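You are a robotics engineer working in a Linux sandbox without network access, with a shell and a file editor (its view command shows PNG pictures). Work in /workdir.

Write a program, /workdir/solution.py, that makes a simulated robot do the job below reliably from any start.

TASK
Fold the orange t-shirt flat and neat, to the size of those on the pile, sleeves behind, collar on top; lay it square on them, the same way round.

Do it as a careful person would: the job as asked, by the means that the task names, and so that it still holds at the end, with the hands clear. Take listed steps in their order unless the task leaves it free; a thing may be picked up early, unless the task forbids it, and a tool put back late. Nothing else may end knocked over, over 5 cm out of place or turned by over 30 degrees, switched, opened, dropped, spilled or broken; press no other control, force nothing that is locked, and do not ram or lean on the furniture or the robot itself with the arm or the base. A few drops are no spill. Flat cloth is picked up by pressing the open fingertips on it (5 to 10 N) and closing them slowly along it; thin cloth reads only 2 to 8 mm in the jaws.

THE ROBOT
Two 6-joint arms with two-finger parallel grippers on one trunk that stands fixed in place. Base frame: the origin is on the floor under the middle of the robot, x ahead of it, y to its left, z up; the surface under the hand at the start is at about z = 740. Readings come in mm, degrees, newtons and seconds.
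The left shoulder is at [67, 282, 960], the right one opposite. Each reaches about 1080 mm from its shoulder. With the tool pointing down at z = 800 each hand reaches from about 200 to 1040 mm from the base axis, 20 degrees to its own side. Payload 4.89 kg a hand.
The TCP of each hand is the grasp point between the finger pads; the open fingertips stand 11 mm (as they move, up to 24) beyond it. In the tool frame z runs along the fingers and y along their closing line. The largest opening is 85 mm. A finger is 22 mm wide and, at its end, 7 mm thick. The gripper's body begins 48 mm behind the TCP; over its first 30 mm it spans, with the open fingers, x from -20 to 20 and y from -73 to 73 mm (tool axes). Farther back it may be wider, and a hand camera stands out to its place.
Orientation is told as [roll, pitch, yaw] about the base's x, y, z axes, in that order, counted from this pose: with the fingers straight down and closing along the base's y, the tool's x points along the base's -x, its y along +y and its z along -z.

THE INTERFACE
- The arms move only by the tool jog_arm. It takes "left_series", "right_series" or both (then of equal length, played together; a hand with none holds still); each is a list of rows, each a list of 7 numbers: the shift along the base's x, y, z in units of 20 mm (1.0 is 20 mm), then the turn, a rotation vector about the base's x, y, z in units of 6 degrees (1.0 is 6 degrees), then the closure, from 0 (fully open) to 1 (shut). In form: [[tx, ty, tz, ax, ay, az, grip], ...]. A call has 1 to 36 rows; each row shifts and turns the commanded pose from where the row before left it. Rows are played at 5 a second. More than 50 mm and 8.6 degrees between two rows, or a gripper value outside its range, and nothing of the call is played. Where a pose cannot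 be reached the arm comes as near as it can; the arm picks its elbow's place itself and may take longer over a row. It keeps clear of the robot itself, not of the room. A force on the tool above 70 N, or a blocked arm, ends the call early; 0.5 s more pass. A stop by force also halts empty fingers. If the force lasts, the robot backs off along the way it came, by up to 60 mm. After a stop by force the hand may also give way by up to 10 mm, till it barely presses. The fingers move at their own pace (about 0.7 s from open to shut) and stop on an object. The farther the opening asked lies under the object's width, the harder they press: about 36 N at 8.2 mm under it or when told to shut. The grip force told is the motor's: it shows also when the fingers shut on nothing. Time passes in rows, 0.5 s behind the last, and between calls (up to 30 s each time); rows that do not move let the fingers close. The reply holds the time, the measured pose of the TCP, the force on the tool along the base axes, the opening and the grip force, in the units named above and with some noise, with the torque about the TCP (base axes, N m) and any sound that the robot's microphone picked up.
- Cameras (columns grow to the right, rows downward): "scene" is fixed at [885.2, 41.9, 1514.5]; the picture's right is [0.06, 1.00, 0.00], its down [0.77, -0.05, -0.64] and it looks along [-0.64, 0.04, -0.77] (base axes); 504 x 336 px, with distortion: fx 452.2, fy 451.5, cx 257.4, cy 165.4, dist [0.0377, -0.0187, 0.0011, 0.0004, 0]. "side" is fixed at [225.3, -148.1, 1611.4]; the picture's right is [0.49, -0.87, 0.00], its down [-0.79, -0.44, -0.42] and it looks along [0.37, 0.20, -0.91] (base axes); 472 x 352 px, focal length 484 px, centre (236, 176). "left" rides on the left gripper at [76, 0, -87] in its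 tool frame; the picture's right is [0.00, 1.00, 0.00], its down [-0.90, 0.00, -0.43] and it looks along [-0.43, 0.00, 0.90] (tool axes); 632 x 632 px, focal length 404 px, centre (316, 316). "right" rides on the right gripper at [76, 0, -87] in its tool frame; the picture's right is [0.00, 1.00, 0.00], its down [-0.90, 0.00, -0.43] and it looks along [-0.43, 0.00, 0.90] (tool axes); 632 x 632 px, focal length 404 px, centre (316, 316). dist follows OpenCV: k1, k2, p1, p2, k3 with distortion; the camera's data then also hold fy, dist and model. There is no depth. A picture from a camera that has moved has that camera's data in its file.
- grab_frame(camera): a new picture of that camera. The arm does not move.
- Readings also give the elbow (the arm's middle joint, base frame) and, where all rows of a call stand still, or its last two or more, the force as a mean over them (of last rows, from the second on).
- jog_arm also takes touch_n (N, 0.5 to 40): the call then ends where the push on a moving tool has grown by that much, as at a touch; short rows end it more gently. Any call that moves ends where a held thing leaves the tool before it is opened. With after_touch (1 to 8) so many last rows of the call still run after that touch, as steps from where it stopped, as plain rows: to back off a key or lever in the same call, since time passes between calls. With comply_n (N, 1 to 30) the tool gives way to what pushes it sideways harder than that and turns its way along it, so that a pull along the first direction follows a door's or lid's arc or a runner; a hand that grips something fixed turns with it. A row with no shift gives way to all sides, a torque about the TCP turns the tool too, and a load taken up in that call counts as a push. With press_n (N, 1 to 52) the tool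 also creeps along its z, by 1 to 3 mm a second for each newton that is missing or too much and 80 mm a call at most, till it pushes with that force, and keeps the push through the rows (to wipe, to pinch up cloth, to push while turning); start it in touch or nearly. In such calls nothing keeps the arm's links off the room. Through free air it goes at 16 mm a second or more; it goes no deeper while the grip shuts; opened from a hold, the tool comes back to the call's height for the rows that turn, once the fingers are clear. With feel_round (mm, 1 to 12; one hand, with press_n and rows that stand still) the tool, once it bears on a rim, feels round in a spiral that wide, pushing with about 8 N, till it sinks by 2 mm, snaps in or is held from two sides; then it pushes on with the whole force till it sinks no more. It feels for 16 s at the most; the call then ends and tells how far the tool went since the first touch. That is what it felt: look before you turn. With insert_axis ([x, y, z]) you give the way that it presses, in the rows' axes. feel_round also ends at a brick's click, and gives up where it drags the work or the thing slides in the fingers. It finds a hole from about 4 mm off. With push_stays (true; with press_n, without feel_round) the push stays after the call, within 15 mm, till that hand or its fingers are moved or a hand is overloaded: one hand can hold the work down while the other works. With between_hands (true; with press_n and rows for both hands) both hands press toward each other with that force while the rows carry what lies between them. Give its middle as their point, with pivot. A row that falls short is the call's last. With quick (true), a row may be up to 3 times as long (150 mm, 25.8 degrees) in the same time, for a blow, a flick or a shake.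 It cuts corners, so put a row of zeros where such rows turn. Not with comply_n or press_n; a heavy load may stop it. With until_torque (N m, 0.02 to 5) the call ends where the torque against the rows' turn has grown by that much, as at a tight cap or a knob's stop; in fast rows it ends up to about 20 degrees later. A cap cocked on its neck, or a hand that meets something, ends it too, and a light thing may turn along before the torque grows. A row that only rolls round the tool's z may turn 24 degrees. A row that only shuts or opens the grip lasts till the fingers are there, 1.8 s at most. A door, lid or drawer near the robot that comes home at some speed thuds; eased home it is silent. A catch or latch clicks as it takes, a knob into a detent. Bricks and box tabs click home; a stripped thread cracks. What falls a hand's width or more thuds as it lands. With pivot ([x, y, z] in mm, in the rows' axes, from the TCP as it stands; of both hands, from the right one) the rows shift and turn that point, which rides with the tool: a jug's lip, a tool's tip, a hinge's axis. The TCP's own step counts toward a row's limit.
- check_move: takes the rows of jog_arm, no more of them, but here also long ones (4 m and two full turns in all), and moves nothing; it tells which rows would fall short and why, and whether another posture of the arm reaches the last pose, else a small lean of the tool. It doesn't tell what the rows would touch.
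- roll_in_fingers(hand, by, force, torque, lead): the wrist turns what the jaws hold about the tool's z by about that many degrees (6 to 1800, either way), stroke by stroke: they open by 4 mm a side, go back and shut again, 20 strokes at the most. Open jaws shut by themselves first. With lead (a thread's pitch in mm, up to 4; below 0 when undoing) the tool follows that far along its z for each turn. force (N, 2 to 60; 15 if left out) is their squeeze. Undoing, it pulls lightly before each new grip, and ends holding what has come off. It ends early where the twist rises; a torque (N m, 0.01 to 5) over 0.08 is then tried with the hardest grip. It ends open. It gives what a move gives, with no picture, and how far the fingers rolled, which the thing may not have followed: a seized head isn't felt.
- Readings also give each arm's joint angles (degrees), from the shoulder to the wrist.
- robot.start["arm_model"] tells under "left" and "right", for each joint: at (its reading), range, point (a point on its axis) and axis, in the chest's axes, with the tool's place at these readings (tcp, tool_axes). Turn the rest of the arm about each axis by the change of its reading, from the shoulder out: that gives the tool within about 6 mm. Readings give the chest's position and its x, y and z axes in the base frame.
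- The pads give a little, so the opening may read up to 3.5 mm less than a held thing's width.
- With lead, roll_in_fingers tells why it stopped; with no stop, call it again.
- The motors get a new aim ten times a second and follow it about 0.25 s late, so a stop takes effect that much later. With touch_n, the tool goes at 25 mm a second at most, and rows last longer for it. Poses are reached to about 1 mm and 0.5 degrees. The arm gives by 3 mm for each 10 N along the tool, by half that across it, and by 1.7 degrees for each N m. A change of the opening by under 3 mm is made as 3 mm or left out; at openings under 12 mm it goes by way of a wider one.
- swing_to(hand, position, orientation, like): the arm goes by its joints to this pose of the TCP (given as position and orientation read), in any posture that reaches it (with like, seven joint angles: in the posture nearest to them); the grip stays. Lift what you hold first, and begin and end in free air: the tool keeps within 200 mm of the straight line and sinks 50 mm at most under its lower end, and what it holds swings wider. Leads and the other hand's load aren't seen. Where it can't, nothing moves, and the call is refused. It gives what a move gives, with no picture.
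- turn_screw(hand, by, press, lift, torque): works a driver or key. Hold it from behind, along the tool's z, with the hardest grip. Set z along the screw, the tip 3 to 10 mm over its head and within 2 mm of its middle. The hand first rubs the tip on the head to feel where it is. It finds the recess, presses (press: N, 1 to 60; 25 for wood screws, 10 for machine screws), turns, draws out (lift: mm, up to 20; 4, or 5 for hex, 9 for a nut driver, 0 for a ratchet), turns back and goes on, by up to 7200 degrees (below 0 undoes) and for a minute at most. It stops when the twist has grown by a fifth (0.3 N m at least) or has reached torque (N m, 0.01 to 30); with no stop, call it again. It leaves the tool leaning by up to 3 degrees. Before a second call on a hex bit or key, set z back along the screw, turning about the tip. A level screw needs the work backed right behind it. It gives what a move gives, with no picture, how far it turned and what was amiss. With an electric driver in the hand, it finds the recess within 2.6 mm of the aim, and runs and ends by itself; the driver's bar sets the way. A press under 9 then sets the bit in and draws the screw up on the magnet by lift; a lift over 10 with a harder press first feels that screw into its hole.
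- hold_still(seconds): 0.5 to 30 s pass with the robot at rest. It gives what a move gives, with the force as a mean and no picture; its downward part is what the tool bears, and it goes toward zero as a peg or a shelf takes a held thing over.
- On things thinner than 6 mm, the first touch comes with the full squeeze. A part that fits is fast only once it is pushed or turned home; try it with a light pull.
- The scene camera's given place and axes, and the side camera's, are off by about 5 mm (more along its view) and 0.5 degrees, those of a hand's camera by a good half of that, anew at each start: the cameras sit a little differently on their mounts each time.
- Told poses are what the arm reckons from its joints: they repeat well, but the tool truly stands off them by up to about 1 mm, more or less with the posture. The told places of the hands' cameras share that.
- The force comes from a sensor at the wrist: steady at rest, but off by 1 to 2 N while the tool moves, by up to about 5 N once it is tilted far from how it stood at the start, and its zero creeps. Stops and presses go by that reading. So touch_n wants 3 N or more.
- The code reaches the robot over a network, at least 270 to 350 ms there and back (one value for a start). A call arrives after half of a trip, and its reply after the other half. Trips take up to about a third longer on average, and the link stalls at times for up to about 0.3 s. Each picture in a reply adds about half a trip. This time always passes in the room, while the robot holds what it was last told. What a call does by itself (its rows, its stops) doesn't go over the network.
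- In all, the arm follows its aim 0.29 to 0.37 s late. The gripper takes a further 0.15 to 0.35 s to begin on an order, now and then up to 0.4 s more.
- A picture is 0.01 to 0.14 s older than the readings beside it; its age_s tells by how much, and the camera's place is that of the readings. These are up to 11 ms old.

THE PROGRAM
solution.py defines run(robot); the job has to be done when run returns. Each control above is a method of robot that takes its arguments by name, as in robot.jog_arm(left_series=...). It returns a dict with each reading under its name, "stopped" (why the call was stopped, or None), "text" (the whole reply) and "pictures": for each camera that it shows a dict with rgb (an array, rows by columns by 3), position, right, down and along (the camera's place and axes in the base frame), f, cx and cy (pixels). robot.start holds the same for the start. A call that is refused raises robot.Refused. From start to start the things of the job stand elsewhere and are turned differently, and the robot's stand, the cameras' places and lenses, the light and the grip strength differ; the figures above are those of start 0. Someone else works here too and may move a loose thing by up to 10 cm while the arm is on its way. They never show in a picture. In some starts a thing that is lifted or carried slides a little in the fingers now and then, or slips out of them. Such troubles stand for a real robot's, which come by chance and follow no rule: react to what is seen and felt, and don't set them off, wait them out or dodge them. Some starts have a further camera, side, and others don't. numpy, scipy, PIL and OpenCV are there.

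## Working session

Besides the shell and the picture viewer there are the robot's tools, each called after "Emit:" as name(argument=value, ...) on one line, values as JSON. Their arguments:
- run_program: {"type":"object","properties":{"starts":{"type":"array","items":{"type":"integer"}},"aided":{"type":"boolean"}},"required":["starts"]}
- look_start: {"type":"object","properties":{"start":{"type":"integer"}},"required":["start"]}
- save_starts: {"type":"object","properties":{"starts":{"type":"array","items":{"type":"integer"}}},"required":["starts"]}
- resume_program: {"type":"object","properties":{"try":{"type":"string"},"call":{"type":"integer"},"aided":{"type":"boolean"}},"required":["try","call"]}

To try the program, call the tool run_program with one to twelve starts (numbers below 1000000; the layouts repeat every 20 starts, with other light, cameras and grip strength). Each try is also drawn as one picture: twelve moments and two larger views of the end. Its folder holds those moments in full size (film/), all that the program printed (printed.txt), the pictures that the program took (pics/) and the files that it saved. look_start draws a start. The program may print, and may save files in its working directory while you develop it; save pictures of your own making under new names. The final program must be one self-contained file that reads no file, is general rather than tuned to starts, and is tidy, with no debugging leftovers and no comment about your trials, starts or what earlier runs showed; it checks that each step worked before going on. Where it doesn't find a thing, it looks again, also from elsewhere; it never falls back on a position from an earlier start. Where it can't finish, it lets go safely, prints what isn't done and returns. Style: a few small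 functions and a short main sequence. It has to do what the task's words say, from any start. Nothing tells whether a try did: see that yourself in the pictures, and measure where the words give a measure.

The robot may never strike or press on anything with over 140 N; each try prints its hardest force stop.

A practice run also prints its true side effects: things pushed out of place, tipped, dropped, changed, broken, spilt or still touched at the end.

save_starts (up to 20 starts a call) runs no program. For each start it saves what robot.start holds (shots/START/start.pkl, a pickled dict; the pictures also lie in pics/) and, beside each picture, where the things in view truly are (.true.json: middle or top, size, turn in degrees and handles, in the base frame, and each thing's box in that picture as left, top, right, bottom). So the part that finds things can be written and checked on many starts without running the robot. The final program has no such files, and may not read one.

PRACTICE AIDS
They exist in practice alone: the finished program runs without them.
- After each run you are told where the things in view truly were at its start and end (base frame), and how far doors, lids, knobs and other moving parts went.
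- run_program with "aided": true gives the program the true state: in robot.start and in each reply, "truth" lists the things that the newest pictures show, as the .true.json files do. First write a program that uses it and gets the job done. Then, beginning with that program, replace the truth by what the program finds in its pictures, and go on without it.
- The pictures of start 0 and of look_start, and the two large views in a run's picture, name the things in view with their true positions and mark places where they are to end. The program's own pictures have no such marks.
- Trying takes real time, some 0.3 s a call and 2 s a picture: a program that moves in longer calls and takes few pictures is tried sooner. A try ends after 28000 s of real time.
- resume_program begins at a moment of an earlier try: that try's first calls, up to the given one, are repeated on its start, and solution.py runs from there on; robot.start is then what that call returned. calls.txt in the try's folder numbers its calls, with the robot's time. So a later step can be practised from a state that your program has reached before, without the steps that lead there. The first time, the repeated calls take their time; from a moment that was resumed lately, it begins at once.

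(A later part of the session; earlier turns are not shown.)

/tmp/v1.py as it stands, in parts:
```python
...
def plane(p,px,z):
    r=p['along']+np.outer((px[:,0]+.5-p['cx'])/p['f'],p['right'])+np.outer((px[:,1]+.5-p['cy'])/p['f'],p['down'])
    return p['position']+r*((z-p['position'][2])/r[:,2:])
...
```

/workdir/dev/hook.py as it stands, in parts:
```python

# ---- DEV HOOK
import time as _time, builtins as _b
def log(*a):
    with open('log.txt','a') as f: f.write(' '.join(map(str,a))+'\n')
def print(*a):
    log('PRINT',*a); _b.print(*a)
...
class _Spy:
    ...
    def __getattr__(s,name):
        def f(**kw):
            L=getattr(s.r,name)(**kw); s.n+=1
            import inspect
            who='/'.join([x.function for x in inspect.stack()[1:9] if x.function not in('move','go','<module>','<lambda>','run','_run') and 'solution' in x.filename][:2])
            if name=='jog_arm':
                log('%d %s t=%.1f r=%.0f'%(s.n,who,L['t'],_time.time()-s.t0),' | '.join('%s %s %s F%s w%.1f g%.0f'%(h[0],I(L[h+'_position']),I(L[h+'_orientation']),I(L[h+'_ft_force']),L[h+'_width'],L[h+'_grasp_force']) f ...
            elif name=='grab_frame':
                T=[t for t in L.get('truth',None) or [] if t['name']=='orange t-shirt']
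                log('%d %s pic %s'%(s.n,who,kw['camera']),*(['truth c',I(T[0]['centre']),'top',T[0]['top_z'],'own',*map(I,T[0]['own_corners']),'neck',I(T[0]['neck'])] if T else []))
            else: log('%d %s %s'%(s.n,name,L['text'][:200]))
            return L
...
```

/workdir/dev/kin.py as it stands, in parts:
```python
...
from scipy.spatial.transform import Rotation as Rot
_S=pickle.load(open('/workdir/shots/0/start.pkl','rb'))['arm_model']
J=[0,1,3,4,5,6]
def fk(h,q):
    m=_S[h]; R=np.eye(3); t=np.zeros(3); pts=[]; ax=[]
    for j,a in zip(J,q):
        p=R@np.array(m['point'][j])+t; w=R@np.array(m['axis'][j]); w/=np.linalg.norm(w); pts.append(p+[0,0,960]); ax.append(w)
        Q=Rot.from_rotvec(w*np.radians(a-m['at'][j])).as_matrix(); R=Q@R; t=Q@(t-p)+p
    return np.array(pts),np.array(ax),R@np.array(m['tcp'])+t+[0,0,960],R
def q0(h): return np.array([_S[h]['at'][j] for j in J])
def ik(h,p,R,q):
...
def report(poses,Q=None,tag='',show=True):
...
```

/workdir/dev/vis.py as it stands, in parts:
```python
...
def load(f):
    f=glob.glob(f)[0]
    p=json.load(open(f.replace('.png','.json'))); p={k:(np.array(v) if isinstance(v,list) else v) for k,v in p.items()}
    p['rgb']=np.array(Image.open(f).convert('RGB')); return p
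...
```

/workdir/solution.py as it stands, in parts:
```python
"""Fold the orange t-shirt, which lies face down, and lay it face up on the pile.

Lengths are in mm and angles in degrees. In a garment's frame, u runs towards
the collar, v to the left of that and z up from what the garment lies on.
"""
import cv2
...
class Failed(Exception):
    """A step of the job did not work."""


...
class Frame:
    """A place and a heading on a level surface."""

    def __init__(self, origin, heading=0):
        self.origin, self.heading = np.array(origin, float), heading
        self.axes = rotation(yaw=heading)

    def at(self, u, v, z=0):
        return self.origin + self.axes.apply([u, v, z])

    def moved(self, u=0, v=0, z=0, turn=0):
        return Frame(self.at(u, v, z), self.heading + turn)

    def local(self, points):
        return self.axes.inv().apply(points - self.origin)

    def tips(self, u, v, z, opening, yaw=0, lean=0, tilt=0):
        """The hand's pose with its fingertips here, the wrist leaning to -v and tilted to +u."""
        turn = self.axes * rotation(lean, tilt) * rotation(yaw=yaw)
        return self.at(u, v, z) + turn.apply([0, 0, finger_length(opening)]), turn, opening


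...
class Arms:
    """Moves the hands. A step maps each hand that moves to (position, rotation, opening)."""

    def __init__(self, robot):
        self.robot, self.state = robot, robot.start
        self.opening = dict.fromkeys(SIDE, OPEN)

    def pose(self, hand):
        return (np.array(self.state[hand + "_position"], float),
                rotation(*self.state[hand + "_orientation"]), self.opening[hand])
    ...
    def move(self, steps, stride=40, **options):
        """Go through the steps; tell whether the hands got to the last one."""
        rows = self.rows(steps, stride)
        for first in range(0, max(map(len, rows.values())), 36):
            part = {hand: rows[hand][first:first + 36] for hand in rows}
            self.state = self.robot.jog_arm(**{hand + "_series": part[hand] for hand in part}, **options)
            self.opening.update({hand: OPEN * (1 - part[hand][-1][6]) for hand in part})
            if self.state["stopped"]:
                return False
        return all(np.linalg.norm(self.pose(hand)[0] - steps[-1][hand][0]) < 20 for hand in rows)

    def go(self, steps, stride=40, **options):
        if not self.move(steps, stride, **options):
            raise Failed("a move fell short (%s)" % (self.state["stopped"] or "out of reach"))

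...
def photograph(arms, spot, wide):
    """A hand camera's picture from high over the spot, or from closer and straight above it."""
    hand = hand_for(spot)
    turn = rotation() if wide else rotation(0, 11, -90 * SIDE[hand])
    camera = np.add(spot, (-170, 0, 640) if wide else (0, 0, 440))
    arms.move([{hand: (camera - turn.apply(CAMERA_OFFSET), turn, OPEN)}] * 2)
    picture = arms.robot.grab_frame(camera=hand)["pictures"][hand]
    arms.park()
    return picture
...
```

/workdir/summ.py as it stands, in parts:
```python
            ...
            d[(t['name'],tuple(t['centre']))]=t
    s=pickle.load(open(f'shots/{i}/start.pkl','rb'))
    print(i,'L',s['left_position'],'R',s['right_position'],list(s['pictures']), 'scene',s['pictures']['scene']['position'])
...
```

View /workdir/pics/m.png

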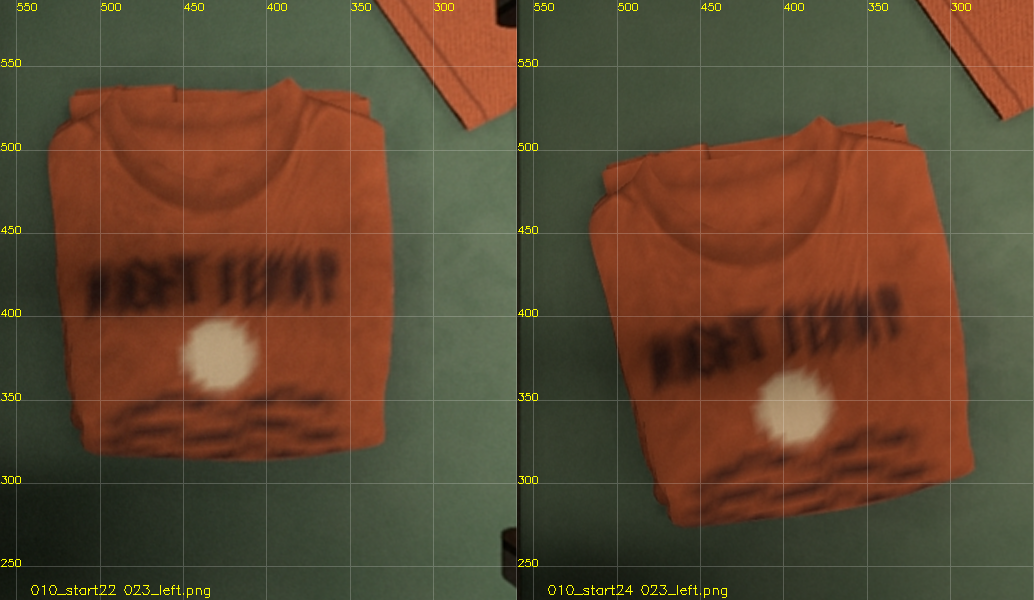

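```bash
cd /workdir && for d in runs/005_*; do echo -n "$d: "; grep -E '^(pinch|arc)' $d/log.txt | grep -oE '^[a-z0-9]+|w[0-9.]+' | tr '\n' ' '; echo; done
cat > dev/main.py <<'E'
"""Fold the orange t-shirt, which lies face down, and lay it face up on the pile.

Lengths are in mm and angles in degrees. In a garment's frame, u runs towards
the collar, v to the left of that and z up from what the garment lies on.
"""
import cv2
import numpy as np
from scipy.spatial.transform import Rotation

SIDE = {"left": 1, "right": -1}
TABLE_Z = 740
OPEN = 85
CAMERA_ON_HAND = np.array([-76, 0, 87])
SEARCH_SPOTS = [(520, 0), (520, 250), (520, -250), (680, 200), (680, -200)]
TRIES = 3
TOLERANCE = 25


class Failed(Exception):
    """A step of the job did not work."""


# ---------------------------------------------------------------- geometry

def rotation(roll=0, pitch=0, yaw=0):
    return Rotation.from_euler("xyz", [roll, pitch, yaw], degrees=True)


def wrap(angle, period=360):
    return (angle + period / 2) % period - period / 2


def bearing(vector):
    return np.degrees(np.arctan2(vector[..., 1], vector[..., 0]))


class Frame:
    """A place and a heading on a level surface."""

    def __init__(self, place, heading=0, level=TABLE_Z):
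        self.origin, self.heading = np.array([place[0], place[1], level], float), heading
        self.axes = rotation(yaw=heading)

    def at(self, u, v, z=0):
        return self.origin + self.axes.apply([u, v, z])

    def moved(self, u=0, v=0, turn=0):
        return Frame(self.at(u, v), self.heading + turn, self.origin[2])

    def local(self, points):
        return self.axes.inv().apply(points - self.origin)[..., :2]

    def tips(self, u, v, z, opening, yaw=0, lean=0, tilt=0):
        """The hand's pose with its fingertips here, the wrist leaning to -v and tilted to +u."""
        turn = self.axes * rotation(lean, tilt) * rotation(yaw=yaw)
        beyond_tcp = np.sqrt(57 ** 2 - (opening / 2 - 5.7) ** 2) - 33  # the fingers swing on links
        return self.at(u, v, z) + turn.apply([0, 0, beyond_tcp]), turn, opening


# ------------------------------------------------------------------ motion

class Arms:
    """Moves the hands. A step maps each hand that moves to (position, rotation, opening)."""

    def __init__(self, robot):
        self.robot, self.state = robot, robot.start
        self.opening = dict.fromkeys(SIDE, OPEN)

    def pose(self, hand):
        return (np.array(self.state[hand + "_position"], float),
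                rotation(*self.state[hand + "_orientation"]), self.opening[hand])

    def distance_to(self, step):
        return max(np.linalg.norm(self.pose(hand)[0] - step[hand][0]) for hand in step)

    def shifted(self, hands, shift, opening):
        """The step that takes these hands by the shift from where they are."""
        return {hand: (self.pose(hand)[0] + shift, self.pose(hand)[1], opening) for hand in hands}

    def rows(self, steps, stride):
        now = {hand: self.pose(hand) for hand in steps[0]}
        rows = {hand: [] for hand in now}
        for step in steps:
            shift = {h: step[h][0] - now[h][0] for h in now}
            turn = {h: (step[h][1] * now[h][1].inv()).as_rotvec(degrees=True) for h in now}
            count = 1 + int(max(max(np.linalg.norm(shift[h]) / stride, np.linalg.norm(turn[h]) / 8) for h in now))
            for h in now:
                row = np.r_[shift[h] / 20 / count, turn[h] / 6 / count, 1 - step[h][2] / OPEN]
                rows[h] += [row.tolist()] * count
            now = step
        return rows

    def move(self, steps, stride=40, **options):
        """Go through the steps; tell whether the hands got to the last one."""
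        rows = self.rows(steps, stride)
        for first in range(0, max(map(len, rows.values())), 36):
            part = {hand: rows[hand][first:first + 36] for hand in rows}
            self.state = self.robot.jog_arm(**{hand + "_series": part[hand] for hand in part}, **options)
            self.opening.update({hand: OPEN * (1 - part[hand][-1][6]) for hand in part})
            if self.state["stopped"]:
                return False
        return self.distance_to(steps[-1]) < 25

    def go(self, steps, stride=40, **options):
        if not self.move(steps, stride, **options):
            raise Failed("a move fell short (%s)" % (self.state["stopped"] or "out of reach"))

    @staticmethod
    def aside(step):
        """The same poses drawn up and apart, each hand to its own side."""
        return {hand: (np.array([place[0], 260 * SIDE[hand], TABLE_Z + 250]), turn, opening)
                for hand, (place, turn, opening) in step.items()}

    def approach(self, step):
        """From the parked pose, come down on the step from above."""
        above = {hand: (place + [0, 0, 70], turn, opening) for hand, (place, turn, opening) in step.items()}
        self.go([self.aside(step), above, step])

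    def park(self):
        now = {hand: self.pose(hand) for hand in SIDE}
        raised = {hand: (np.r_[place[:2], max(place[2], TABLE_Z + 150)], turn, opening)
                  for hand, (place, turn, opening) in now.items()}
        home = {hand: (np.array([450, 0, 0]), rotation(), OPEN) for hand in SIDE}
        self.go([raised, self.aside(now), self.aside(home)])

    def holding(self, hands, thickness=1):
        return all(self.state[hand + "_width"] > thickness for hand in hands)


# ------------------------------------------------------------------ vision

def onto_level(picture, pixels, level):
    """Where the rays through these pixels meet a level plane."""
    slopes = (np.atleast_2d(pixels) + 0.5 - [picture["cx"], picture["cy"]]) / picture["f"]
    rays = picture["along"] + slopes @ np.array([picture["right"], picture["down"]])
    return picture["position"] + rays * (level - picture["position"][2]) / rays[:, 2:]


def free_view(picture, tcp, turn):
    """The mask of what is neither at the picture's rim nor behind the open fingers."""
    free = np.zeros(picture["rgb"].shape[:2], bool)
    free[2:-2, 2:-2] = True
    for side in (-1, 1):
        ray = tcp + turn.apply([-12, 41 * side, -12]) - picture["position"]
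        ray *= picture["f"] / (ray @ picture["along"])
        column, row = int(picture["cx"] + ray @ picture["right"]), int(picture["cy"] + ray @ picture["down"])
        free[row - 8:, column - 20 * side::side] = False
    return free


class Patch:
    """An orange region of a picture, laid onto a level plane, with the box that fits its edges."""

    def __init__(self, picture, orange, pixels, level, heading):
        self.camera, self.hand_turn = picture["position"], picture["hand_turn"]
        self.whole = picture["free"][pixels[:, 1], pixels[:, 0]].all()
        self.outline = onto_level(picture, pixels, level)
        moments = cv2.moments(self.outline[:, :2].astype(np.float32))
        self.area = moments["m00"]
        self.centre = np.array([moments["m10"] / self.area, moments["m01"] / self.area, level])
        printed = np.argwhere(cv2.fillPoly(np.zeros_like(orange), [pixels], 1) > orange)[:, ::-1]
        has_motif = len(printed) > 0.015 * cv2.contourArea(pixels)
        self.motif = onto_level(picture, printed, level).mean(axis=0) if has_motif else None
        self.fit_box(heading)

    def fit_box(self, rough_heading):
        """Square the box with the outline's straight stretches, as near to this heading as that allows."""
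        chords = bearing(np.roll(self.outline, len(self.outline) // 16, axis=0) - self.outline)
        headings = rough_heading + np.arange(-45, 45, 0.25)
        votes = np.exp(-(wrap(chords - headings[:, None], 90) / 6) ** 2).sum(axis=1)
        frame = Frame(self.centre, headings[votes.argmax()])
        points = frame.local(self.outline)
        self.frame = frame.moved(*(points.min(axis=0) + points.max(axis=0)) / 2)
        self.length, self.width = np.ptp(points, axis=0)

    def edge(self, frame, v):
        """The least u that the cloth has at this v of the frame."""
        points = frame.local(self.outline)
        off = abs(points[:, 1] - v)
        return points[off < off.min() + 4, 0].min()


class Eye:
    """Finds garments with the hand cameras; begins and ends each look with the hands parked."""

    def __init__(self, arms):
        self.arms = arms
        self.mount_error = {hand: np.zeros(3) for hand in SIDE}

    @staticmethod
    def hand_for(frame):
        return "left" if frame.origin[1] > -100 else "right"

    def look(self, frame, level, close=False, yaw=0, sideways=0):
        """The garments seen from high over the frame, or from closer and straight above it."""
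        hand = self.hand_for(frame)
        turn = rotation(0, 11, -90 * SIDE[hand]) if close else rotation(yaw=yaw)
        camera = Frame(frame.origin, yaw).at(*((0, sideways, 460) if close else (-170, sideways, 640)))
        self.arms.move([{hand: (camera - turn.apply(CAMERA_ON_HAND), turn, OPEN)}] * 4)
        picture = dict(self.arms.robot.grab_frame(camera=hand)["pictures"][hand])
        tcp, turn, _ = self.arms.pose(hand)
        picture.update(free=free_view(picture, tcp, turn), hand_turn=turn,
                       position=picture["position"] + turn.apply(self.mount_error[hand]))
        self.arms.park()
        red, green, _ = cv2.split(cv2.GaussianBlur(picture["rgb"].astype(np.float32), (3, 3), 0))
        orange = ((red > 1.4 * green) & (red > green + 20)).astype(np.uint8)
        contours, _ = cv2.findContours(orange, cv2.RETR_EXTERNAL, cv2.CHAIN_APPROX_NONE)
        return [Patch(picture, orange, contour[:, 0], level, frame.heading)
                for contour in contours if cv2.contourArea(contour) > 1500]

    def find(self, frame, level=TABLE_Z + 3, **view):
        """The garment at or near the frame, seen whole; looks again from elsewhere if need be."""
        aim = frame
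        for u, v in [(80, 0), (-80, 0), (0, -80), (0, 0)]:
            near = [p for p in self.look(aim, level, **view) if np.linalg.norm(frame.local(p.centre)) < 170]
            patch = max(near, key=lambda p: p.area, default=None)
            if patch and patch.whole:
                return patch
            aim = patch.frame if patch else frame.moved(u, v)
        raise Failed("no whole garment is seen near x = %.0f, y = %.0f" % tuple(frame.origin[:2]))

    def calibrate(self, shirt):
        """Find how far the camera sits off its told place: the shirt must show in one place from all sides."""
        equations, places = [], []
        for view in ({"yaw": 180}, {"sideways": 110}, {"sideways": -40}):
            patch = self.find(shirt.frame, **view)
            ray = patch.centre - patch.camera
            effect = np.c_[np.eye(2), -ray[:2] / ray[2]] @ patch.hand_turn.as_matrix()
            equations.append(np.c_[np.eye(2), -effect])
            places.append(patch.centre[:2])
        solution = np.linalg.lstsq(np.vstack(equations), np.hstack(places), rcond=None)[0]
        if np.linalg.norm(solution[2:]) < 20:  # anything more means that the shirt was moved meanwhile
            self.mount_error[self.hand_for(shirt.frame)] += solution[2:]


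def search(eye, what, fits):
    """Look over the table until a garment fits the description."""
    for spot in SEARCH_SPOTS:
        found = [patch for patch in eye.look(Frame(spot), TABLE_Z) if fits(patch)]
        if found:
            return max(found, key=lambda patch: patch.area).frame
    raise Failed(what + " is nowhere to be seen")


def find_shirt(eye):
    """The spread shirt, headed to its collar: the hem is the one edge that runs along its box."""
    shirt = eye.find(search(eye, "a face-down t-shirt", lambda p: p.motif is None and p.area > 300 ** 2))
    eye.calibrate(shirt)
    shirt = eye.find(shirt.frame)
    turns = [shirt.frame.moved(turn=turn) for turn in (0, 90, 180, 270)]
    depths = [frame.local(shirt.outline)[:, 0] for frame in turns]
    shirt.fit_box(wrap(turns[np.argmax([np.sum(u < u.min() + 12) for u in depths])].heading))
    return shirt


def find_pile(eye):
    """The pile's top shirt, headed from its motif to its collar, and the level of its top, by parallax."""
    frame = search(eye, "the pile", lambda p: p.motif is not None and p.area > 160 ** 2)
    frame = eye.find(frame.moved(v=-30 * np.sign(frame.origin[1])), close=True).frame
    first, second = (eye.find(frame, TABLE_Z, close=True, yaw=90, sideways=s) for s in (-60, 60))
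    if first.motif is None or second.motif is None:
        raise Failed("the pile's motif cannot be made out")
    base = second.camera - first.camera
    parallax = (first.motif - second.motif) @ base / (base @ base)
    top = TABLE_Z + (first.camera[2] - TABLE_Z) * parallax / (1 + parallax)
    return eye.find(Frame(frame.origin, bearing(first.centre - first.motif)), top - 10, close=True), top
E
cat > dev/s1.py <<'E'
def run(robot):
    arms=Arms(robot); eye=Eye(arms); arms.park()
    s=find_shirt(eye); log('SHIRT',s.frame.at(-s.length/2,0).round(1),s.frame.heading,'%.0f x %.0f'%(s.length,s.width),'mount',eye.mount_error['left'].round(1))
    p,top=find_pile(eye); log('PILE',p.frame.origin.round(1),'%.1f'%p.frame.heading,'%.0f x %.0f top %.1f'%(p.length,p.width,top))
E
cat dev/main.py dev/s1.py dev/hook.py > solution.py
cat > /tmp/k.py <<'E'
import sys; sys.path.insert(0,'dev')
from kin import *
exec(open('dev/main.py').read())
for spot,kw in (((505,40),dict(yaw=180)),((555,40),dict(yaw=180)),((555,140),dict(yaw=180)),((555,40),dict(sideways=-40)),((360,422),dict(close=True,yaw=90,sideways=60)),((430,460),dict(close=True))):
    close,yaw,sideways=kw.get('close'),kw.get('yaw',0),kw.get('sideways',0)
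    turn = rotation(0, 11, -90) if close else rotation(yaw=yaw-.1)
    camera = Frame(spot, yaw).at(*((0, sideways, 460) if close else (-170, sideways, 640)))
    report({'left':(camera - turn.apply(CAMERA_ON_HAND), turn),'right':([450,-260,990],rotation())},None,str((spot,kw)))
print([_S for _S in pickle.load(open('shots/0/start.pkl','rb'))['arm_model']['left']['range']])
E
python3 /tmp/k.py
```

```text
runs/005_start0: pinch w3.6 w3.6 arc w3.6 w3.6 pinch w5.6 w3.2 arc w3.6 w2.8 pinch w2.4 w2.4 arc1 w2.4 w2.4 arc2 w2.4 w2.4 
runs/005_start2: pinch w3.1 w4.0 arc w3.6 w2.7 pinch w3.6 w3.1 arc w3.6 w3.1 pinch w2.3 w3.1 arc1 w2.3 w2.7 arc2 w2.3 w2.7 
runs/005_start3: pinch w3.2 w3.5 arc w3.5 w3.2 pinch w3.2 w2.9 arc w3.2 w2.9 pinch w3.5 w3.5 arc1 w3.2 w2.9 arc2 w3.2 w2.9 
runs/005_start4: pinch w3.2 w3.6 arc w3.6 w3.2 pinch w3.6 w3.2 arc w3.6 w3.2 pinch w2.0 w2.3 arc1 w2.0 w2.3 arc2 w2.0 w2.3 
runs/005_start6: pinch w3.2 w8.5 arc w3.6 w3.2 pinch w4.0 w3.2 arc w3.6 w3.2 pinch w4.4 w5.6 arc1 w4.4 w5.6 arc2 w4.4 w5.6 
runs/005_start7: pinch w3.1 w4.1 arc w4.1 w3.1 pinch w2.7 w3.1 arc w2.7 w3.1 pinch w4.4 w4.8 arc1 w4.4 w4.4 arc2 w4.1 w4.4 
runs/005_start8: pinch w2.5 w4.0 arc w4.0 w2.5 pinch w3.5 w2.8 arc w3.2 w2.8 pinch w5.5 w4.0 arc1 w5.2 w4.0 arc2 w5.2 w4.0 
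runs/005_start9: pinch w3.3 w3.5 arc w3.5 w3.3 pinch w3.5 w3.3 arc w3.5 w3.3 pinch w5.3 w5.5 arc1 w4.8 w4.8 arc2 w4.4 w4.8 
((505, 40), {'yaw': 180}) l [23, 30, 28, 58, 90, 175] SHORT 99 r [4, -9, 121, 112, 90, 4] gap 251 fing/tool ymax 482 sh
((555, 40), {'yaw': 180}) l [21, 47, 2, 44, 89, 175] SHORT 100 r [4, -9, 121, 112, 90, 4] gap 270 fing/tool ymax 482 sh
((555, 140), {'yaw': 180}) l [14, 28, 31, 59, 90, 175] SHORT 65 r [4, -9, 121, 112, 90, 4] gap 359 fing/tool ymax 482 sh
((555, 40), {'sideways': -40}) l [33, 15, 50, 65, 90, 33] r [4, -9, 121, 112, 90, 4] gap 181 fing/tool ymax 482 sh
((360, 422), {'close': True, 'yaw': 90, 'sideways': 60}) l [-8, -39, 122, 85, 101, -98] r [4, -9, 121, 112, 90, 4] gap 423 sh/sh ymax 492 w1
((430, 460), {'close': True}) l [-11, -19, 113, 96, 101, -101] r [4, -9, 121, 112, 90, 4] gap 406 elbow/elbow ymax 523 w1
[[-170.0, 170.0], [-95.0, 112.0], [0.0, 0.0], [2.0, 164.0], [-66.0, 273.0], [-170.0, 170.0], [-175.0, 175.0]]
```

```bash
cd /workdir && python3 - <<'E'
s=open('dev/main.py').read()
s=s.replace('''    def look(self, frame, level, close=False, yaw=0, sideways=0):''','''    def look(self, frame, level, close=False, yaw=0, shift=(0, 0, 0)):''')
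s=s.replace('''        turn = rotation(0, 11, -90 * SIDE[hand]) if close else rotation(yaw=yaw)
        camera = Frame(frame.origin, yaw).at(*((0, sideways, 460) if close else (-170, sideways, 640)))
''','''        turn = rotation(0, 11, -90 * SIDE[hand]) if close else rotation(0, 5, -yaw * SIDE[hand])
        camera = Frame(frame.origin + shift, yaw).at(*((0, 0, 460) if close else (-95, 0, 640)))
''')
s=s.replace('''({"yaw": 180}, {"sideways": 110}, {"sideways": -40})''','''({"yaw": 177}, {"shift": (0, 110, 0)}, {"shift": (0, -40, 0)})''')
s=s.replace('''close=True, yaw=90, sideways=s) for s in (-60, 60))''','''close=True, shift=(x, 0, 0)) for x in (-60, 60))''')
open('dev/main.py','w').write(s)
E
cat dev/main.py dev/s1.py dev/hook.py > solution.py
```

```text
(no output)
```

Emit:
run_program(starts=[20,22,24,25], aided=true)

```text
start 20: the program ran to its end; ended at 105 s after 37 calls; force stops 0; side effects: none; picture: runs/011_start20/film.png
truly, at the start (base frame, mm): orange t-shirt middle [514.0, 40.0, 742.0], its own corners (two of the hem, then the upper outer ends) [[264.0, -155.0, 742.0], [245.0, 209.0, 743.0], [626.0, 321.0, 743.0], [655.0, -227.0, 743.0]], the middle of its top edge [738.0, 52.0, 742.0], 100% lying open; player knob middle [590.0, -305.0, 748.0], turned -90.0 degrees; player knob middle [660.0, -300.0, 748.0], turned -90.0 degrees; motor pulley middle [570.0, -365.0, 748.0], turned -90.0 degrees; folded orange t-shirt middle [380.0, 397.0, 771.0], turned -89.0 degrees; idler wheel middle [565.0, -427.0, 746.0], turned -90.0 degrees; folded orange t-shirt middle [388.0, 401.0, 750.0], turned -92.0 degrees; small platter middle [705.0, -435.0, 746.0], turned -80.0 degrees
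truly, at the end (base frame, mm): orange t-shirt middle [514.0, 40.0, 742.0], its own corners (two of the hem, then the upper outer ends) [[264.0, -155.0, 742.0], [245.0, 209.0, 743.0], [626.0, 321.0, 743.0], [655.0, -227.0, 743.0]], the middle of its top edge [738.0, 52.0, 742.0], 100% lying open; folded orange t-shirt middle [380.0, 397.0, 771.0], turned -89.0 degrees; player knob middle [590.0, -305.0, 748.0], turned -90.0 degrees; folded orange t-shirt middle [388.0, 401.0, 750.0], turned -92.0 degrees; motor pulley middle [570.0, -365.0, 748.0], turned -90.0 degrees; idler wheel middle [565.0, -427.0, 746.0], turned -90.0 degrees; player knob middle [660.0, -300.0, 748.0], turned -90.0 degrees; single adapter middle [560.0, -500.0, 746.0], turned -90.0 degrees; small platter middle [705.0, -435.0, 746.0], turned -80.0 degrees

start 22: the program ran to its end; ended at 108 s after 37 calls; force stops 0; side effects: none; picture: runs/011_start22/film.png
truly, at the start (base frame, mm): orange t-shirt middle [514.0, 40.0, 742.0], its own corners (two of the hem, then the upper outer ends) [[264.0, -155.0, 742.0], [245.0, 209.0, 743.0], [626.0, 321.0, 743.0], [655.0, -227.0, 743.0]], the middle of its top edge [738.0, 52.0, 742.0], 100% lying open; player knob middle [590.0, -305.0, 748.0], turned -90.0 degrees; player knob middle [660.0, -300.0, 748.0], turned -90.0 degrees; motor pulley middle [570.0, -365.0, 748.0], turned -90.0 degrees; idler wheel middle [565.0, -427.0, 746.0], turned -90.0 degrees; small platter middle [705.0, -435.0, 746.0], turned -80.0 degrees; folded orange t-shirt middle [428.0, 422.0, 771.0], turned -87.0 degrees; folded orange t-shirt middle [438.0, 428.0, 750.0], turned -90.0 degrees
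truly, at the end (base frame, mm): orange t-shirt middle [514.0, 40.0, 742.0], its own corners (two of the hem, then the upper outer ends) [[264.0, -155.0, 742.0], [245.0, 209.0, 743.0], [626.0, 321.0, 743.0], [655.0, -227.0, 743.0]], the middle of its top edge [738.0, 52.0, 742.0], 100% lying open; folded orange t-shirt middle [428.0, 422.0, 771.0], turned -87.0 degrees; player knob middle [590.0, -305.0, 748.0], turned -90.0 degrees; motor pulley middle [570.0, -365.0, 748.0], turned -90.0 degrees; folded orange t-shirt middle [438.0, 428.0, 750.0], turned -90.0 degrees; idler wheel middle [565.0, -427.0, 746.0], turned -90.0 degrees; player knob middle [660.0, -300.0, 748.0], turned -90.0 degrees; single adapter middle [560.0, -500.0, 746.0], turned -90.0 degrees; small platter middle [705.0, -435.0, 746.0], turned -80.0 degrees

start 24: the program ran to its end; ended at 104 s after 37 calls; force stops 0; side effects: none; picture: runs/011_start24/film.png
truly, at the start (base frame, mm): orange t-shirt middle [514.0, 40.0, 742.0], its own corners (two of the hem, then the upper outer ends) [[264.0, -155.0, 742.0], [245.0, 209.0, 743.0], [626.0, 321.0, 743.0], [655.0, -227.0, 743.0]], the middle of its top edge [738.0, 52.0, 742.0], 100% lying open; player knob middle [590.0, -305.0, 748.0], turned -90.0 degrees; folded orange t-shirt middle [390.0, 402.0, 771.0], turned -78.0 degrees; player knob middle [660.0, -300.0, 748.0], turned -90.0 degrees; folded orange t-shirt middle [401.0, 414.0, 750.0], turned -81.0 degrees; motor pulley middle [570.0, -365.0, 748.0], turned -90.0 degrees; idler wheel middle [565.0, -427.0, 746.0], turned -90.0 degrees
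truly, at the end (base frame, mm): orange t-shirt middle [514.0, 40.0, 742.0], its own corners (two of the hem, then the upper outer ends) [[264.0, -155.0, 742.0], [245.0, 209.0, 743.0], [626.0, 321.0, 743.0], [655.0, -227.0, 743.0]], the middle of its top edge [738.0, 52.0, 742.0], 100% lying open; folded orange t-shirt middle [390.0, 402.0, 771.0], turned -78.0 degrees; player knob middle [590.0, -305.0, 748.0], turned -90.0 degrees; folded orange t-shirt middle [401.0, 414.0, 750.0], turned -81.0 degrees; motor pulley middle [570.0, -365.0, 748.0], turned -90.0 degrees; idler wheel middle [565.0, -427.0, 746.0], turned -90.0 degrees; player knob middle [660.0, -300.0, 748.0], turned -90.0 degrees; single adapter middle [560.0, -500.0, 746.0], turned -90.0 degrees; small platter middle [705.0, -435.0, 746.0], turned -80.0 degrees

start 25: the program ran to its end; ended at 98 s after 34 calls; force stops 0; side effects: none; picture: runs/011_start25/film.png
truly, at the start (base frame, mm): orange t-shirt middle [564.0, 41.0, 742.0], its own corners (two of the hem, then the upper outer ends) [[314.0, -155.0, 742.0], [295.0, 209.0, 743.0], [676.0, 322.0, 743.0], [705.0, -227.0, 743.0]], the middle of its top edge [788.0, 53.0, 742.0], 100% lying open; player knob middle [640.0, -305.0, 748.0], turned -90.0 degrees; player knob middle [710.0, -300.0, 748.0], turned -90.0 degrees; motor pulley middle [620.0, -365.0, 748.0], turned -90.0 degrees; folded orange t-shirt middle [408.0, 360.0, 771.0], turned -92.0 degrees; folded orange t-shirt middle [417.0, 362.0, 750.0], turned -94.0 degrees; idler wheel middle [615.0, -427.0, 746.0], turned -90.0 degrees; small platter middle [755.0, -435.0, 746.0], turned -80.0 degrees
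truly, at the end (base frame, mm): orange t-shirt middle [564.0, 41.0, 742.0], its own corners (two of the hem, then the upper outer ends) [[314.0, -155.0, 742.0], [295.0, 209.0, 743.0], [676.0, 322.0, 743.0], [705.0, -227.0, 743.0]], the middle of its top edge [788.0, 53.0, 742.0], 100% lying open; folded orange t-shirt middle [408.0, 360.0, 771.0], turned -92.0 degrees; folded orange t-shirt middle [417.0, 362.0, 750.0], turned -94.0 degrees; player knob middle [640.0, -305.0, 748.0], turned -90.0 degrees; motor pulley middle [620.0, -365.0, 748.0], turned -90.0 degrees; idler wheel middle [615.0, -427.0, 746.0], turned -90.0 degrees; player knob middle [710.0, -300.0, 748.0], turned -90.0 degrees; single adapter middle [610.0, -500.0, 746.0], turned -90.0 degrees; small platter middle [755.0, -435.0, 746.0], turned -80.0 degrees
```

```bash
cd /workdir && grep -E 'SHIRT|PILE|STOP' runs/011_*/log.txt; grep -c pic runs/011_*/log.txt
```

```text
runs/011_start20/log.txt:SHIRT [252.4  28.1 740. ] 3.25 499 x 559 mount [ 7.  -4.6 -2.9]
runs/011_start20/log.txt:PILE [376.3 396.7 740. ] 0.2 239 x 215 top 773.4
runs/011_start22/log.txt:SHIRT [253.8  25.8 740. ] 3.25 499 x 561 mount [5.7 1.3 8.4]
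runs/011_start22/log.txt:PILE [428.2 420.4 740. ] 1.9 240 x 216 top 773.2
runs/011_start24/log.txt:SHIRT [252.9  27.3 740. ] 3.0 501 x 562 mount [-2.  -8.2 -4. ]
runs/011_start24/log.txt:PILE [388.9 402.1 740. ] 10.9 240 x 216 top 772.8
runs/011_start25/log.txt:SHIRT [303.2  26.7 740. ] 3.0 499 x 561 mount [1.1 1.1 1.3]
runs/011_start25/log.txt:PILE [407.9 360.2 740. ] -2.9 241 x 216 top 772.2
runs/011_start20/log.txt:12
runs/011_start22/log.txt:12
runs/011_start24/log.txt:12
runs/011_start25/log.txt:11
```

```bash
cd /workdir && cat > dev/part2.py <<'E'


# ---------------------------------------------------------- handling cloth

def sides_of(frame):
    """The side of the frame that each hand works on."""
    return {hand: side if abs(wrap(frame.heading)) <= 90 else -side for hand, side in SIDE.items()}


def pinch(arms, step, thickness):
    """Press the open fingertips on the cloth and close them slowly; tell whether all hold that much of it."""
    arms.approach(step)
    opening = arms.opening[next(iter(step))]
    arms.go([arms.shifted(step, 0, opening * part) for part in (1, 1, .8, .6, .4, .2, 0, 0)], press_n=6)
    return arms.holding(step, thickness)


def carry(arms, path):
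    """Take the cloth along the path; if a hand loses it, lay it back where it came from."""
    if arms.move(path) and arms.holding(path[0]):
        return True
    arms.move(path[np.argmin([arms.distance_to(step) for step in path])::-1])
    return False


def let_go(arms, hands, frame, stroke, climb=0):
    """Open a little and stroke the pinched edge out flat, along the frame's u."""
    shifts = [(0, 0, max(climb, 0))] * 2 + [(stroke, 0, climb), (1.15 * stroke, 0, 50)]
    arms.go([arms.shifted(hands, frame.axes.apply(shift), 26) for shift in shifts], stride=20)
    arms.park()


def fold_over(arms, frame, grips, bite, rise, landing):
    """Fold the cloth's -u edge over in an arc; grips gives each hand's (edge's u, crease's u, v, yaw)."""
    opening = bite + 6
    drag = opening / 2 - 2  # the inner finger draws the whole garment along as it closes

    def arc(part):
        step = {}
        for hand, (edge, crease, v, yaw) in grips.items():
            radius = crease - edge - bite
            u = crease - drag - (radius - 8 * part) * np.cos(np.pi * part)
            step[hand] = frame.tips(u, v, 4 + rise * radius * np.sin(np.pi * part) + (landing - 4) * part, 0, yaw)
        return step

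    start = {hand: frame.tips(edge + bite - opening / 2, v, landing / 2, opening, yaw)
             for hand, (edge, _, v, yaw) in grips.items()}
    if pinch(arms, start, 1) and carry(arms, [arc(part) for part in np.linspace(0, 1, 16)[1:]]):
        let_go(arms, grips, frame, 50, climb=-3)
    else:
        let_go(arms, grips, frame, -50, climb=3)


def slide(arms, frame, shift, turn, lean=0):
    """Press on two opposite corners of the folded shirt, then shift and turn it as it lies."""
    sense = 1 if turn >= 0 or lean > 0 else -1

    def pressing(part, z):
        now = frame.moved(*np.multiply(shift, part), turn * part)
        return {hand: now.tips(78 * side * sense, 68 * side, z, 40, -60 * sense, lean)
                for hand, side in sides_of(frame).items()}

    arms.approach(pressing(0, 15))
    arms.go([arms.shifted(SIDE, 0, 40)] * 2, press_n=5)
    path = [pressing(part, 0) for part in np.linspace(0, 1, 21)[1:]]
    for step in path:
        for hand in step:
            step[hand][0][2] = arms.pose(hand)[0][2]
    arms.go(path, press_n=5)
    arms.park()


# ------------------------------------------------------------------- steps

def fold_side(arms, eye, shirt, hand, width):
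    """Fold the side that lies by this hand, with its sleeve, onto the back, leaving this width."""
    side = sides_of(shirt.frame)[hand]
    other = "left" if hand == "right" else "right"
    for attempt in range(TRIES):
        frame = shirt.frame.moved(turn=-90 * side)
        points = frame.local(shirt.outline)
        crease = np.percentile(points[:, 0], 90 if shirt.width < 1.1 * shirt.length and False else 100) - width
        hem = side * (22 - shirt.length / 2)
        cuff = points[points[:, 0].argmin()]
        yaw = wrap(shirt.frame.heading, 180) - frame.heading
        grips = sorted([(shirt.edge(frame, hem), crease + 2, hem, yaw), (cuff[0], crease - 8, cuff[1] - 10 * side, yaw)],
                       key=lambda grip: frame.at(grip[0], grip[2])[0])
        fold_over(arms, frame, dict(zip((hand, other), grips)), 33 + 4 * attempt, rise=0.85, landing=14)
        shirt = eye.find(shirt.frame)
        log('SIDE', hand, I(shirt.frame.origin), shirt.frame.heading, '%.0f x %.0f want %.0f' % (shirt.length, shirt.width, width))
        if abs(shirt.width - width) < TOLERANCE:
            return shirt
    raise Failed("the %s side is not folded in" % hand)


def fold_across(arms, eye, strip, length):
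    """Fold the hem up onto the shoulders, leaving this length."""
    for attempt in range(TRIES):
        frame = strip.frame
        crease = strip.length / 2 - length - 8
        grips = {hand: (strip.edge(frame, 78 * side), crease, 78 * side, -90 * side)
                 for hand, side in sides_of(frame).items()}
        fold_over(arms, frame, grips, 41 + 4 * attempt, rise=0.55, landing=24)
        strip = eye.find(frame)
        log('CROSS', I(strip.frame.origin), strip.frame.heading, '%.0f x %.0f want %.0f' % (strip.length, strip.width, length))
        if abs(strip.length - length) < TOLERANCE:
            return strip
    raise Failed("the hem is not folded up")


def turn_round(arms, eye, pack, pile):
    """Turn the pack on the table until the hands can do the rest of the turn while they carry it."""
    for _ in range(TRIES):
        pack = eye.find(pack.frame, TABLE_Z + 12, close=True)
        log('PACK', I(pack.frame.origin), pack.frame.heading, '%.0f x %.0f' % (pack.length, pack.width))
        bias = 90 * np.sign(pile.centre[1] - pack.centre[1])
        turn = wrap(pile.frame.heading - pack.frame.heading - 180 - bias) + bias
        if abs(turn) < 75:
            return pack
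        slide(arms, pack.frame.moved(-12), (0, 0), np.sign(turn) * min(abs(turn) - 60, 120))
    raise Failed("the folded shirt does not turn on the table")


def lay_on_pile(arms, pack, pile, top):
    """Lift the pack by its open end, stand its fold on the pile's and lay it down the other side up."""
    source, target = pack.frame.moved(turn=180), Frame(pile.frame.origin, pile.frame.heading, top)
    sides = sides_of(target)
    outer = Eye.hand_for(target)
    hang, opening = pack.length - 74, 58

    def hands(frame, u, z, opening=0, tilt=0):
        # The wrists lean away from the pile's outer side, which keeps that arm over the table.
        return {hand: frame.tips(u, 78 * side, z, opening, -90 * side, tilt=tilt,
                                 lean=sides[outer] * (16 if frame is target else 0 if hand == outer else 8))
                for hand, side in sides.items()}

    grip = pack.length / 2 - hang - opening / 2
    lift = [hands(source, grip + hang * (1 - np.cos(t)), 5 + (hang + 15) * np.sin(t))
            for t in np.radians(np.arange(10, 71, 10))] + [hands(source, grip + 130, hang + 85)]
    fold = -pile.length / 2
    lay = [hands(target, fold, hang + 52, tilt=15), hands(target, fold, hang + 17, tilt=15)]
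    lay += [hands(target, fold + (hang - 5) * np.sin(t), 29 + (hang - 25) * np.cos(t), tilt=15 * np.cos(t))
            for t in np.radians(np.arange(10, 91, 10))]
    if pinch(arms, hands(source, grip, 14, opening, tilt=-5), 3) and carry(arms, lift + lay):
        let_go(arms, SIDE, target, 60)
        return True
    let_go(arms, SIDE, source, -60, climb=3)
    return False


def run(robot):
    arms = Arms(robot)
    eye = Eye(arms)
    try:
        arms.park()
        shirt = find_shirt(eye)
        pile, top = find_pile(eye)
        log('PILE', pile.frame.origin.round(1), '%.1f' % pile.frame.heading, '%.0f x %.0f top %.1f' % (pile.length, pile.width, top))
        shirt = eye.find(shirt.frame)
        shirt = fold_side(arms, eye, shirt, "right", (shirt.width + pile.width) / 2)
        strip = fold_side(arms, eye, shirt, "left", pile.width)
        pack = fold_across(arms, eye, strip, max(pile.length, strip.length / 2))
        pack = turn_round(arms, eye, pack, pile)
        pile = eye.find(pile.frame, top - 10, close=True)
        lay_on_pile(arms, pack, pile, top)
        laid = eye.find(pile.frame, top + 20, close=True)
        log('LAID', pile.frame.local(laid.frame.origin).round(1), laid.frame.heading - pile.frame.heading, '%.0f x %.0f' % (laid.length, laid.width), laid.motif is not None)
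    except Failed as failure:
        print("Not done:", failure)
E
sed -i 's/np.percentile(points\[:, 0\], 90 if shirt.width < 1.1 \* shirt.length and False else 100) - width/shirt.width \/ 2 - width/' dev/part2.py
cat > dev/mock.py <<'E'
"""offline: plays the program's rows through my kinematic model with a scripted eye"""
import sys,pickle; sys.path.insert(0,'dev')
import kin, numpy as np, inspect
src=open(sys.argv[1]).read().split('# ---- DEV HOOK')[0]
def log(*a): pass
def I(v): return ''
exec(src)
class Mock:
    Refused=RuntimeError
    def __init__(s,i):
        s.start=pickle.load(open(f'shots/{i}/start.pkl','rb')); s.Q=None; s.worst={}
        s.p={h:[np.array(s.start[h+'_position']),rotation(*s.start[h+'_orientation'])] for h in SIDE}
    def jog_arm(s,**kw):
        hs=[h for h in SIDE if h+'_series' in kw]
        who='/'.join([x.function for x in inspect.stack()[1:8] if x.function not in('move','go','<module>','<lambda>','run')][:3])
        for k in range(len(kw[hs[0]+'_series'])):
            for h in hs:
                r=np.array(kw[h+'_series'][k]); assert np.linalg.norm(r[:3])<=2.5 and np.linalg.norm(r[3:6])*6<=8.6 and 0<=r[6]<=1
                s.p[h]=[s.p[h][0]+20*r[:3],Rotation.from_rotvec(6*r[3:6],degrees=True)*s.p[h][1]]
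            s.Q,res=kin.report(s.p,s.Q,show=False)
            w=s.worst.setdefault(who,[999,0,0]); w[0]=min(w[0],res['gap']); w[1]=max(w[1],res['ymax']); w[2]=max(w[2],res['left'],res['right'])
        o={'stopped':None}
        for h in SIDE: o.update({h+'_position':s.p[h][0],h+'_orientation':s.p[h][1].as_euler('xyz',degrees=True),h+'_width':5,h+'_ft_force':[0,0,0]})
        return o
def patch(F,poly):
    P=[]
    for a,b in zip(poly,poly[1:]+poly[:1]):
        n=int(np.hypot(a[0]-b[0],a[1]-b[1]))+1
        P+=[F.at(*(np.array(a)+(np.array(b)-a)*t)) for t in np.linspace(0,1,n,endpoint=False)]
    p=Patch.__new__(Patch); p.outline=np.array(P); p.centre=p.outline.mean(0); p.motif=None; p.area=cv2.contourArea(p.outline[:,:2].astype('f4')); p.fit_box(F.heading); return p
full=[(0,182),(290,182),(278,222),(378,281),(451,165),(500,58),(482,0)]; fol=[(0,106),(474,107),(500,58),(482,0)]
def shape(l,r): return l+[(u,-v) for u,v in r[::-1]]
box=lambda a,b:[(-a/2,b/2),(a/2,b/2),(a/2,-b/2),(-a/2,-b/2)]
class E:
    def __init__(s,*q): s.q=list(q)
    def find(s,*a,**k): return s.q.pop(0) if len(s.q)>1 else s.q[0]
exec(open('dev/mock_seq.py').read())
E
cat > dev/mock_seq.py <<'E'
W={}
for i,off,pl in ((2,(0,0),(428,422,3)),(17,(0,0),(360,410,-1)),(4,(0,0),(390,402,12)),(6,(0,0),(362,366,5)),(12,(50,0),(419,415,-5)),(1,(50,100),(408,487,0)),(13,(0,50),(365,470,3))):
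    R=Mock(i); arms=Arms(R); arms.park(); F=Frame((254.5+off[0],27+off[1]),3)
    pile=patch(Frame(pl,pl[2]),box(240,216))
    h=fold_side(arms,E(patch(F.moved(0,-17),shape(full,fol))),patch(F,shape(full,full)),'right',389)
    s=fold_side(arms,E(patch(F,shape(fol,fol))),h,'left',216)
    p=fold_across(arms,E(patch(F.moved(355),box(250,212))),s,250)
    p=turn_round(arms,E(p,patch(F.moved(343,0,120).moved(12),box(250,212))),p,pile)
    lay_on_pile(arms,p,pile,773)
    def nudge(): slide(arms,Frame(pl,pl[2],781),(10,10),-5,16)
    nudge()
    for k,w in R.worst.items(): W.setdefault(k,[]).append([w[0],w[1]-off[1],w[2]])
for k,w in W.items():
    w=np.array(w)
    if w[:,0].min()<60 or w[:,1].max()>540 or w[:,2].max()>1: print('%-42s gap'%k,w[:,0].round().astype(int),'ymax',w[:,1].round().astype(int),'short',w[:,2].round().astype(int))
E
cat dev/main.py dev/part2.py dev/hook.py > solution.py; time python3 dev/mock.py solution.py
```

```text
park                                       gap [406 406 350 406 406 403 396] ymax [537 568 504 529 493 521 535] short [0 0 0 0 0 0 0]
approach/pinch/fold_over                   gap [72 72 72 72 72 88 72] ymax [532 532 532 532 507 397 476] short [   0    0    0    0  124 1090  172]
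pinch/fold_over/fold_side                  gap [115 115 115 115 108 110 132] ymax [482 482 482 482 482 382 432] short [  0   0   0   0  79 714 135]
carry/fold_over/fold_side                  gap [119 119 119 119 105 117 135] ymax [482 482 482 482 482 382 432] short [  0   0   0   0  62 729 120]
let_go/fold_over/fold_side                 gap [180 180 180 180 178 144 166] ymax [482 482 482 482 482 382 432] short [  0   0   0   0   0 681   0]
park/let_go/fold_over                      gap [ 72  72  72  72  72 139  72] ymax [534 534 534 534 510 405 483] short [   0    0    0    0    0 1240    0]
pinch/fold_over/fold_across                gap [72 72 72 72 72 88 72] ymax [482 482 482 482 482 382 432] short [   0    0    0    0    0 1090    0]
carry/fold_over/fold_across                gap [ 72  72  72  72  72 123  72] ymax [482 482 482 482 482 382 432] short [   0    0    0    0    0 1233    0]
let_go/fold_over/fold_across               gap [ 72  72  72  72  72 329  72] ymax [482 482 482 482 482 382 432] short [   0    0    0    0    0 1262    0]
approach/slide/turn_round                  gap [ 94  94  94  94  92 256  85] ymax [482 482 482 482 482 382 432] short [   0    0    0    0    0 1168    0]
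slide/turn_round                           gap [ 56  63  56  56  67 256  62] ymax [482 482 482 482 482 382 432] short [   0    0    0    0    0 1266    0]
park/slide/turn_round                      gap [ 56  63  56  56  67 331  62] ymax [482 482 482 482 482 382 432] short [   0    0    0    0    0 1252    0]
approach/pinch/lay_on_pile                 gap [ 50  50  50  50  48 246  39] ymax [482 482 482 482 482 382 432] short [   0    0    0    0    0 1198    0]
pinch/lay_on_pile                          gap [ 50  50  50  50  48 246  39] ymax [482 482 482 482 482 382 432] short [   0    0    0    0    0 1198    0]
carry/lay_on_pile                          gap [ 54  40  51  54  42 269  27] ymax [577 558 566 535 566 525 561] short [   0    0    0    0    0 1333    0]
let_go/lay_on_pile                         gap [ 59  54  65  64  53 358  47] ymax [585 565 580 543 568 525 564] short [   0    0    0    0    0 1350    0]
park/let_go/lay_on_pile                    gap [ 61  58  65  65  57 371  53] ymax [585 565 580 543 568 525 564] short [   0    0    0    0    0 1335    0]
approach/slide/nudge                       gap [ 23  16  39  36  14 296   8] ymax [573 554 564 532 560 512 545] short [   0    0    0    0    0 1311    0]
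slide/nudge                                gap [ 15   9  29  26   7 351   4] ymax [577 557 568 535 563 515 550] short [   0    0    0    0    0 1323    0]
park/slide/nudge                           gap [ 15   9  29  26   7 297   4] ymax [577 557 568 535 563 515 550] short [   0    0    0    0    0 1312    0]
real	0m25.655s
user	0m25.410s
sys	0m0.139s
```

```bash
cd /workdir && cat > /tmp/k.py <<'E'
import sys; sys.path.insert(0,'dev')
from kin import *
import kin
exec(open('dev/main.py').read())
print(np.round(fk('right',q0('right'))[0]))
for tilt in (0,-10,-20):
  for z in (5,45,75):
    out=[]
    for x in (617,667):
        q=q0('right'); best=None
        for y in range(-100,520,5):
            p,R,_=Frame((x,y),3).tips(0,0,z,39,0,0,tilt)
            q,e=ik('right',p,R,q)
            if e>1: break
            best=(y,int(q[2]))
        out.append((x,best))
    print(tilt,z,out)
E
python3 /tmp/k.py
```

```text
[[  60. -420.  960.]
 [  31. -285.  960.]
 [  91. -406. 1384.]
 [ 460. -327. 1278.]
 [ 433. -202. 1278.]
 [ 531. -181. 1178.]]
0 5 [(617, (315, 10)), (667, (275, 9))]
0 45 [(617, (315, 2)), (667, (270, 10))]
0 75 [(617, (310, 3)), (667, (265, 10))]
-10 5 [(617, (350, 10)), (667, (315, 9))]
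-10 45 [(617, (350, 5)), (667, (315, 3))]
-10 75 [(617, (345, 7)), (667, (310, 5))]
-20 5 [(617, (380, 8)), (667, (350, 4))]
-20 45 [(617, (380, 5)), (667, (345, 10))]
-20 75 [(617, (375, 9)), (667, (345, 5))]
```

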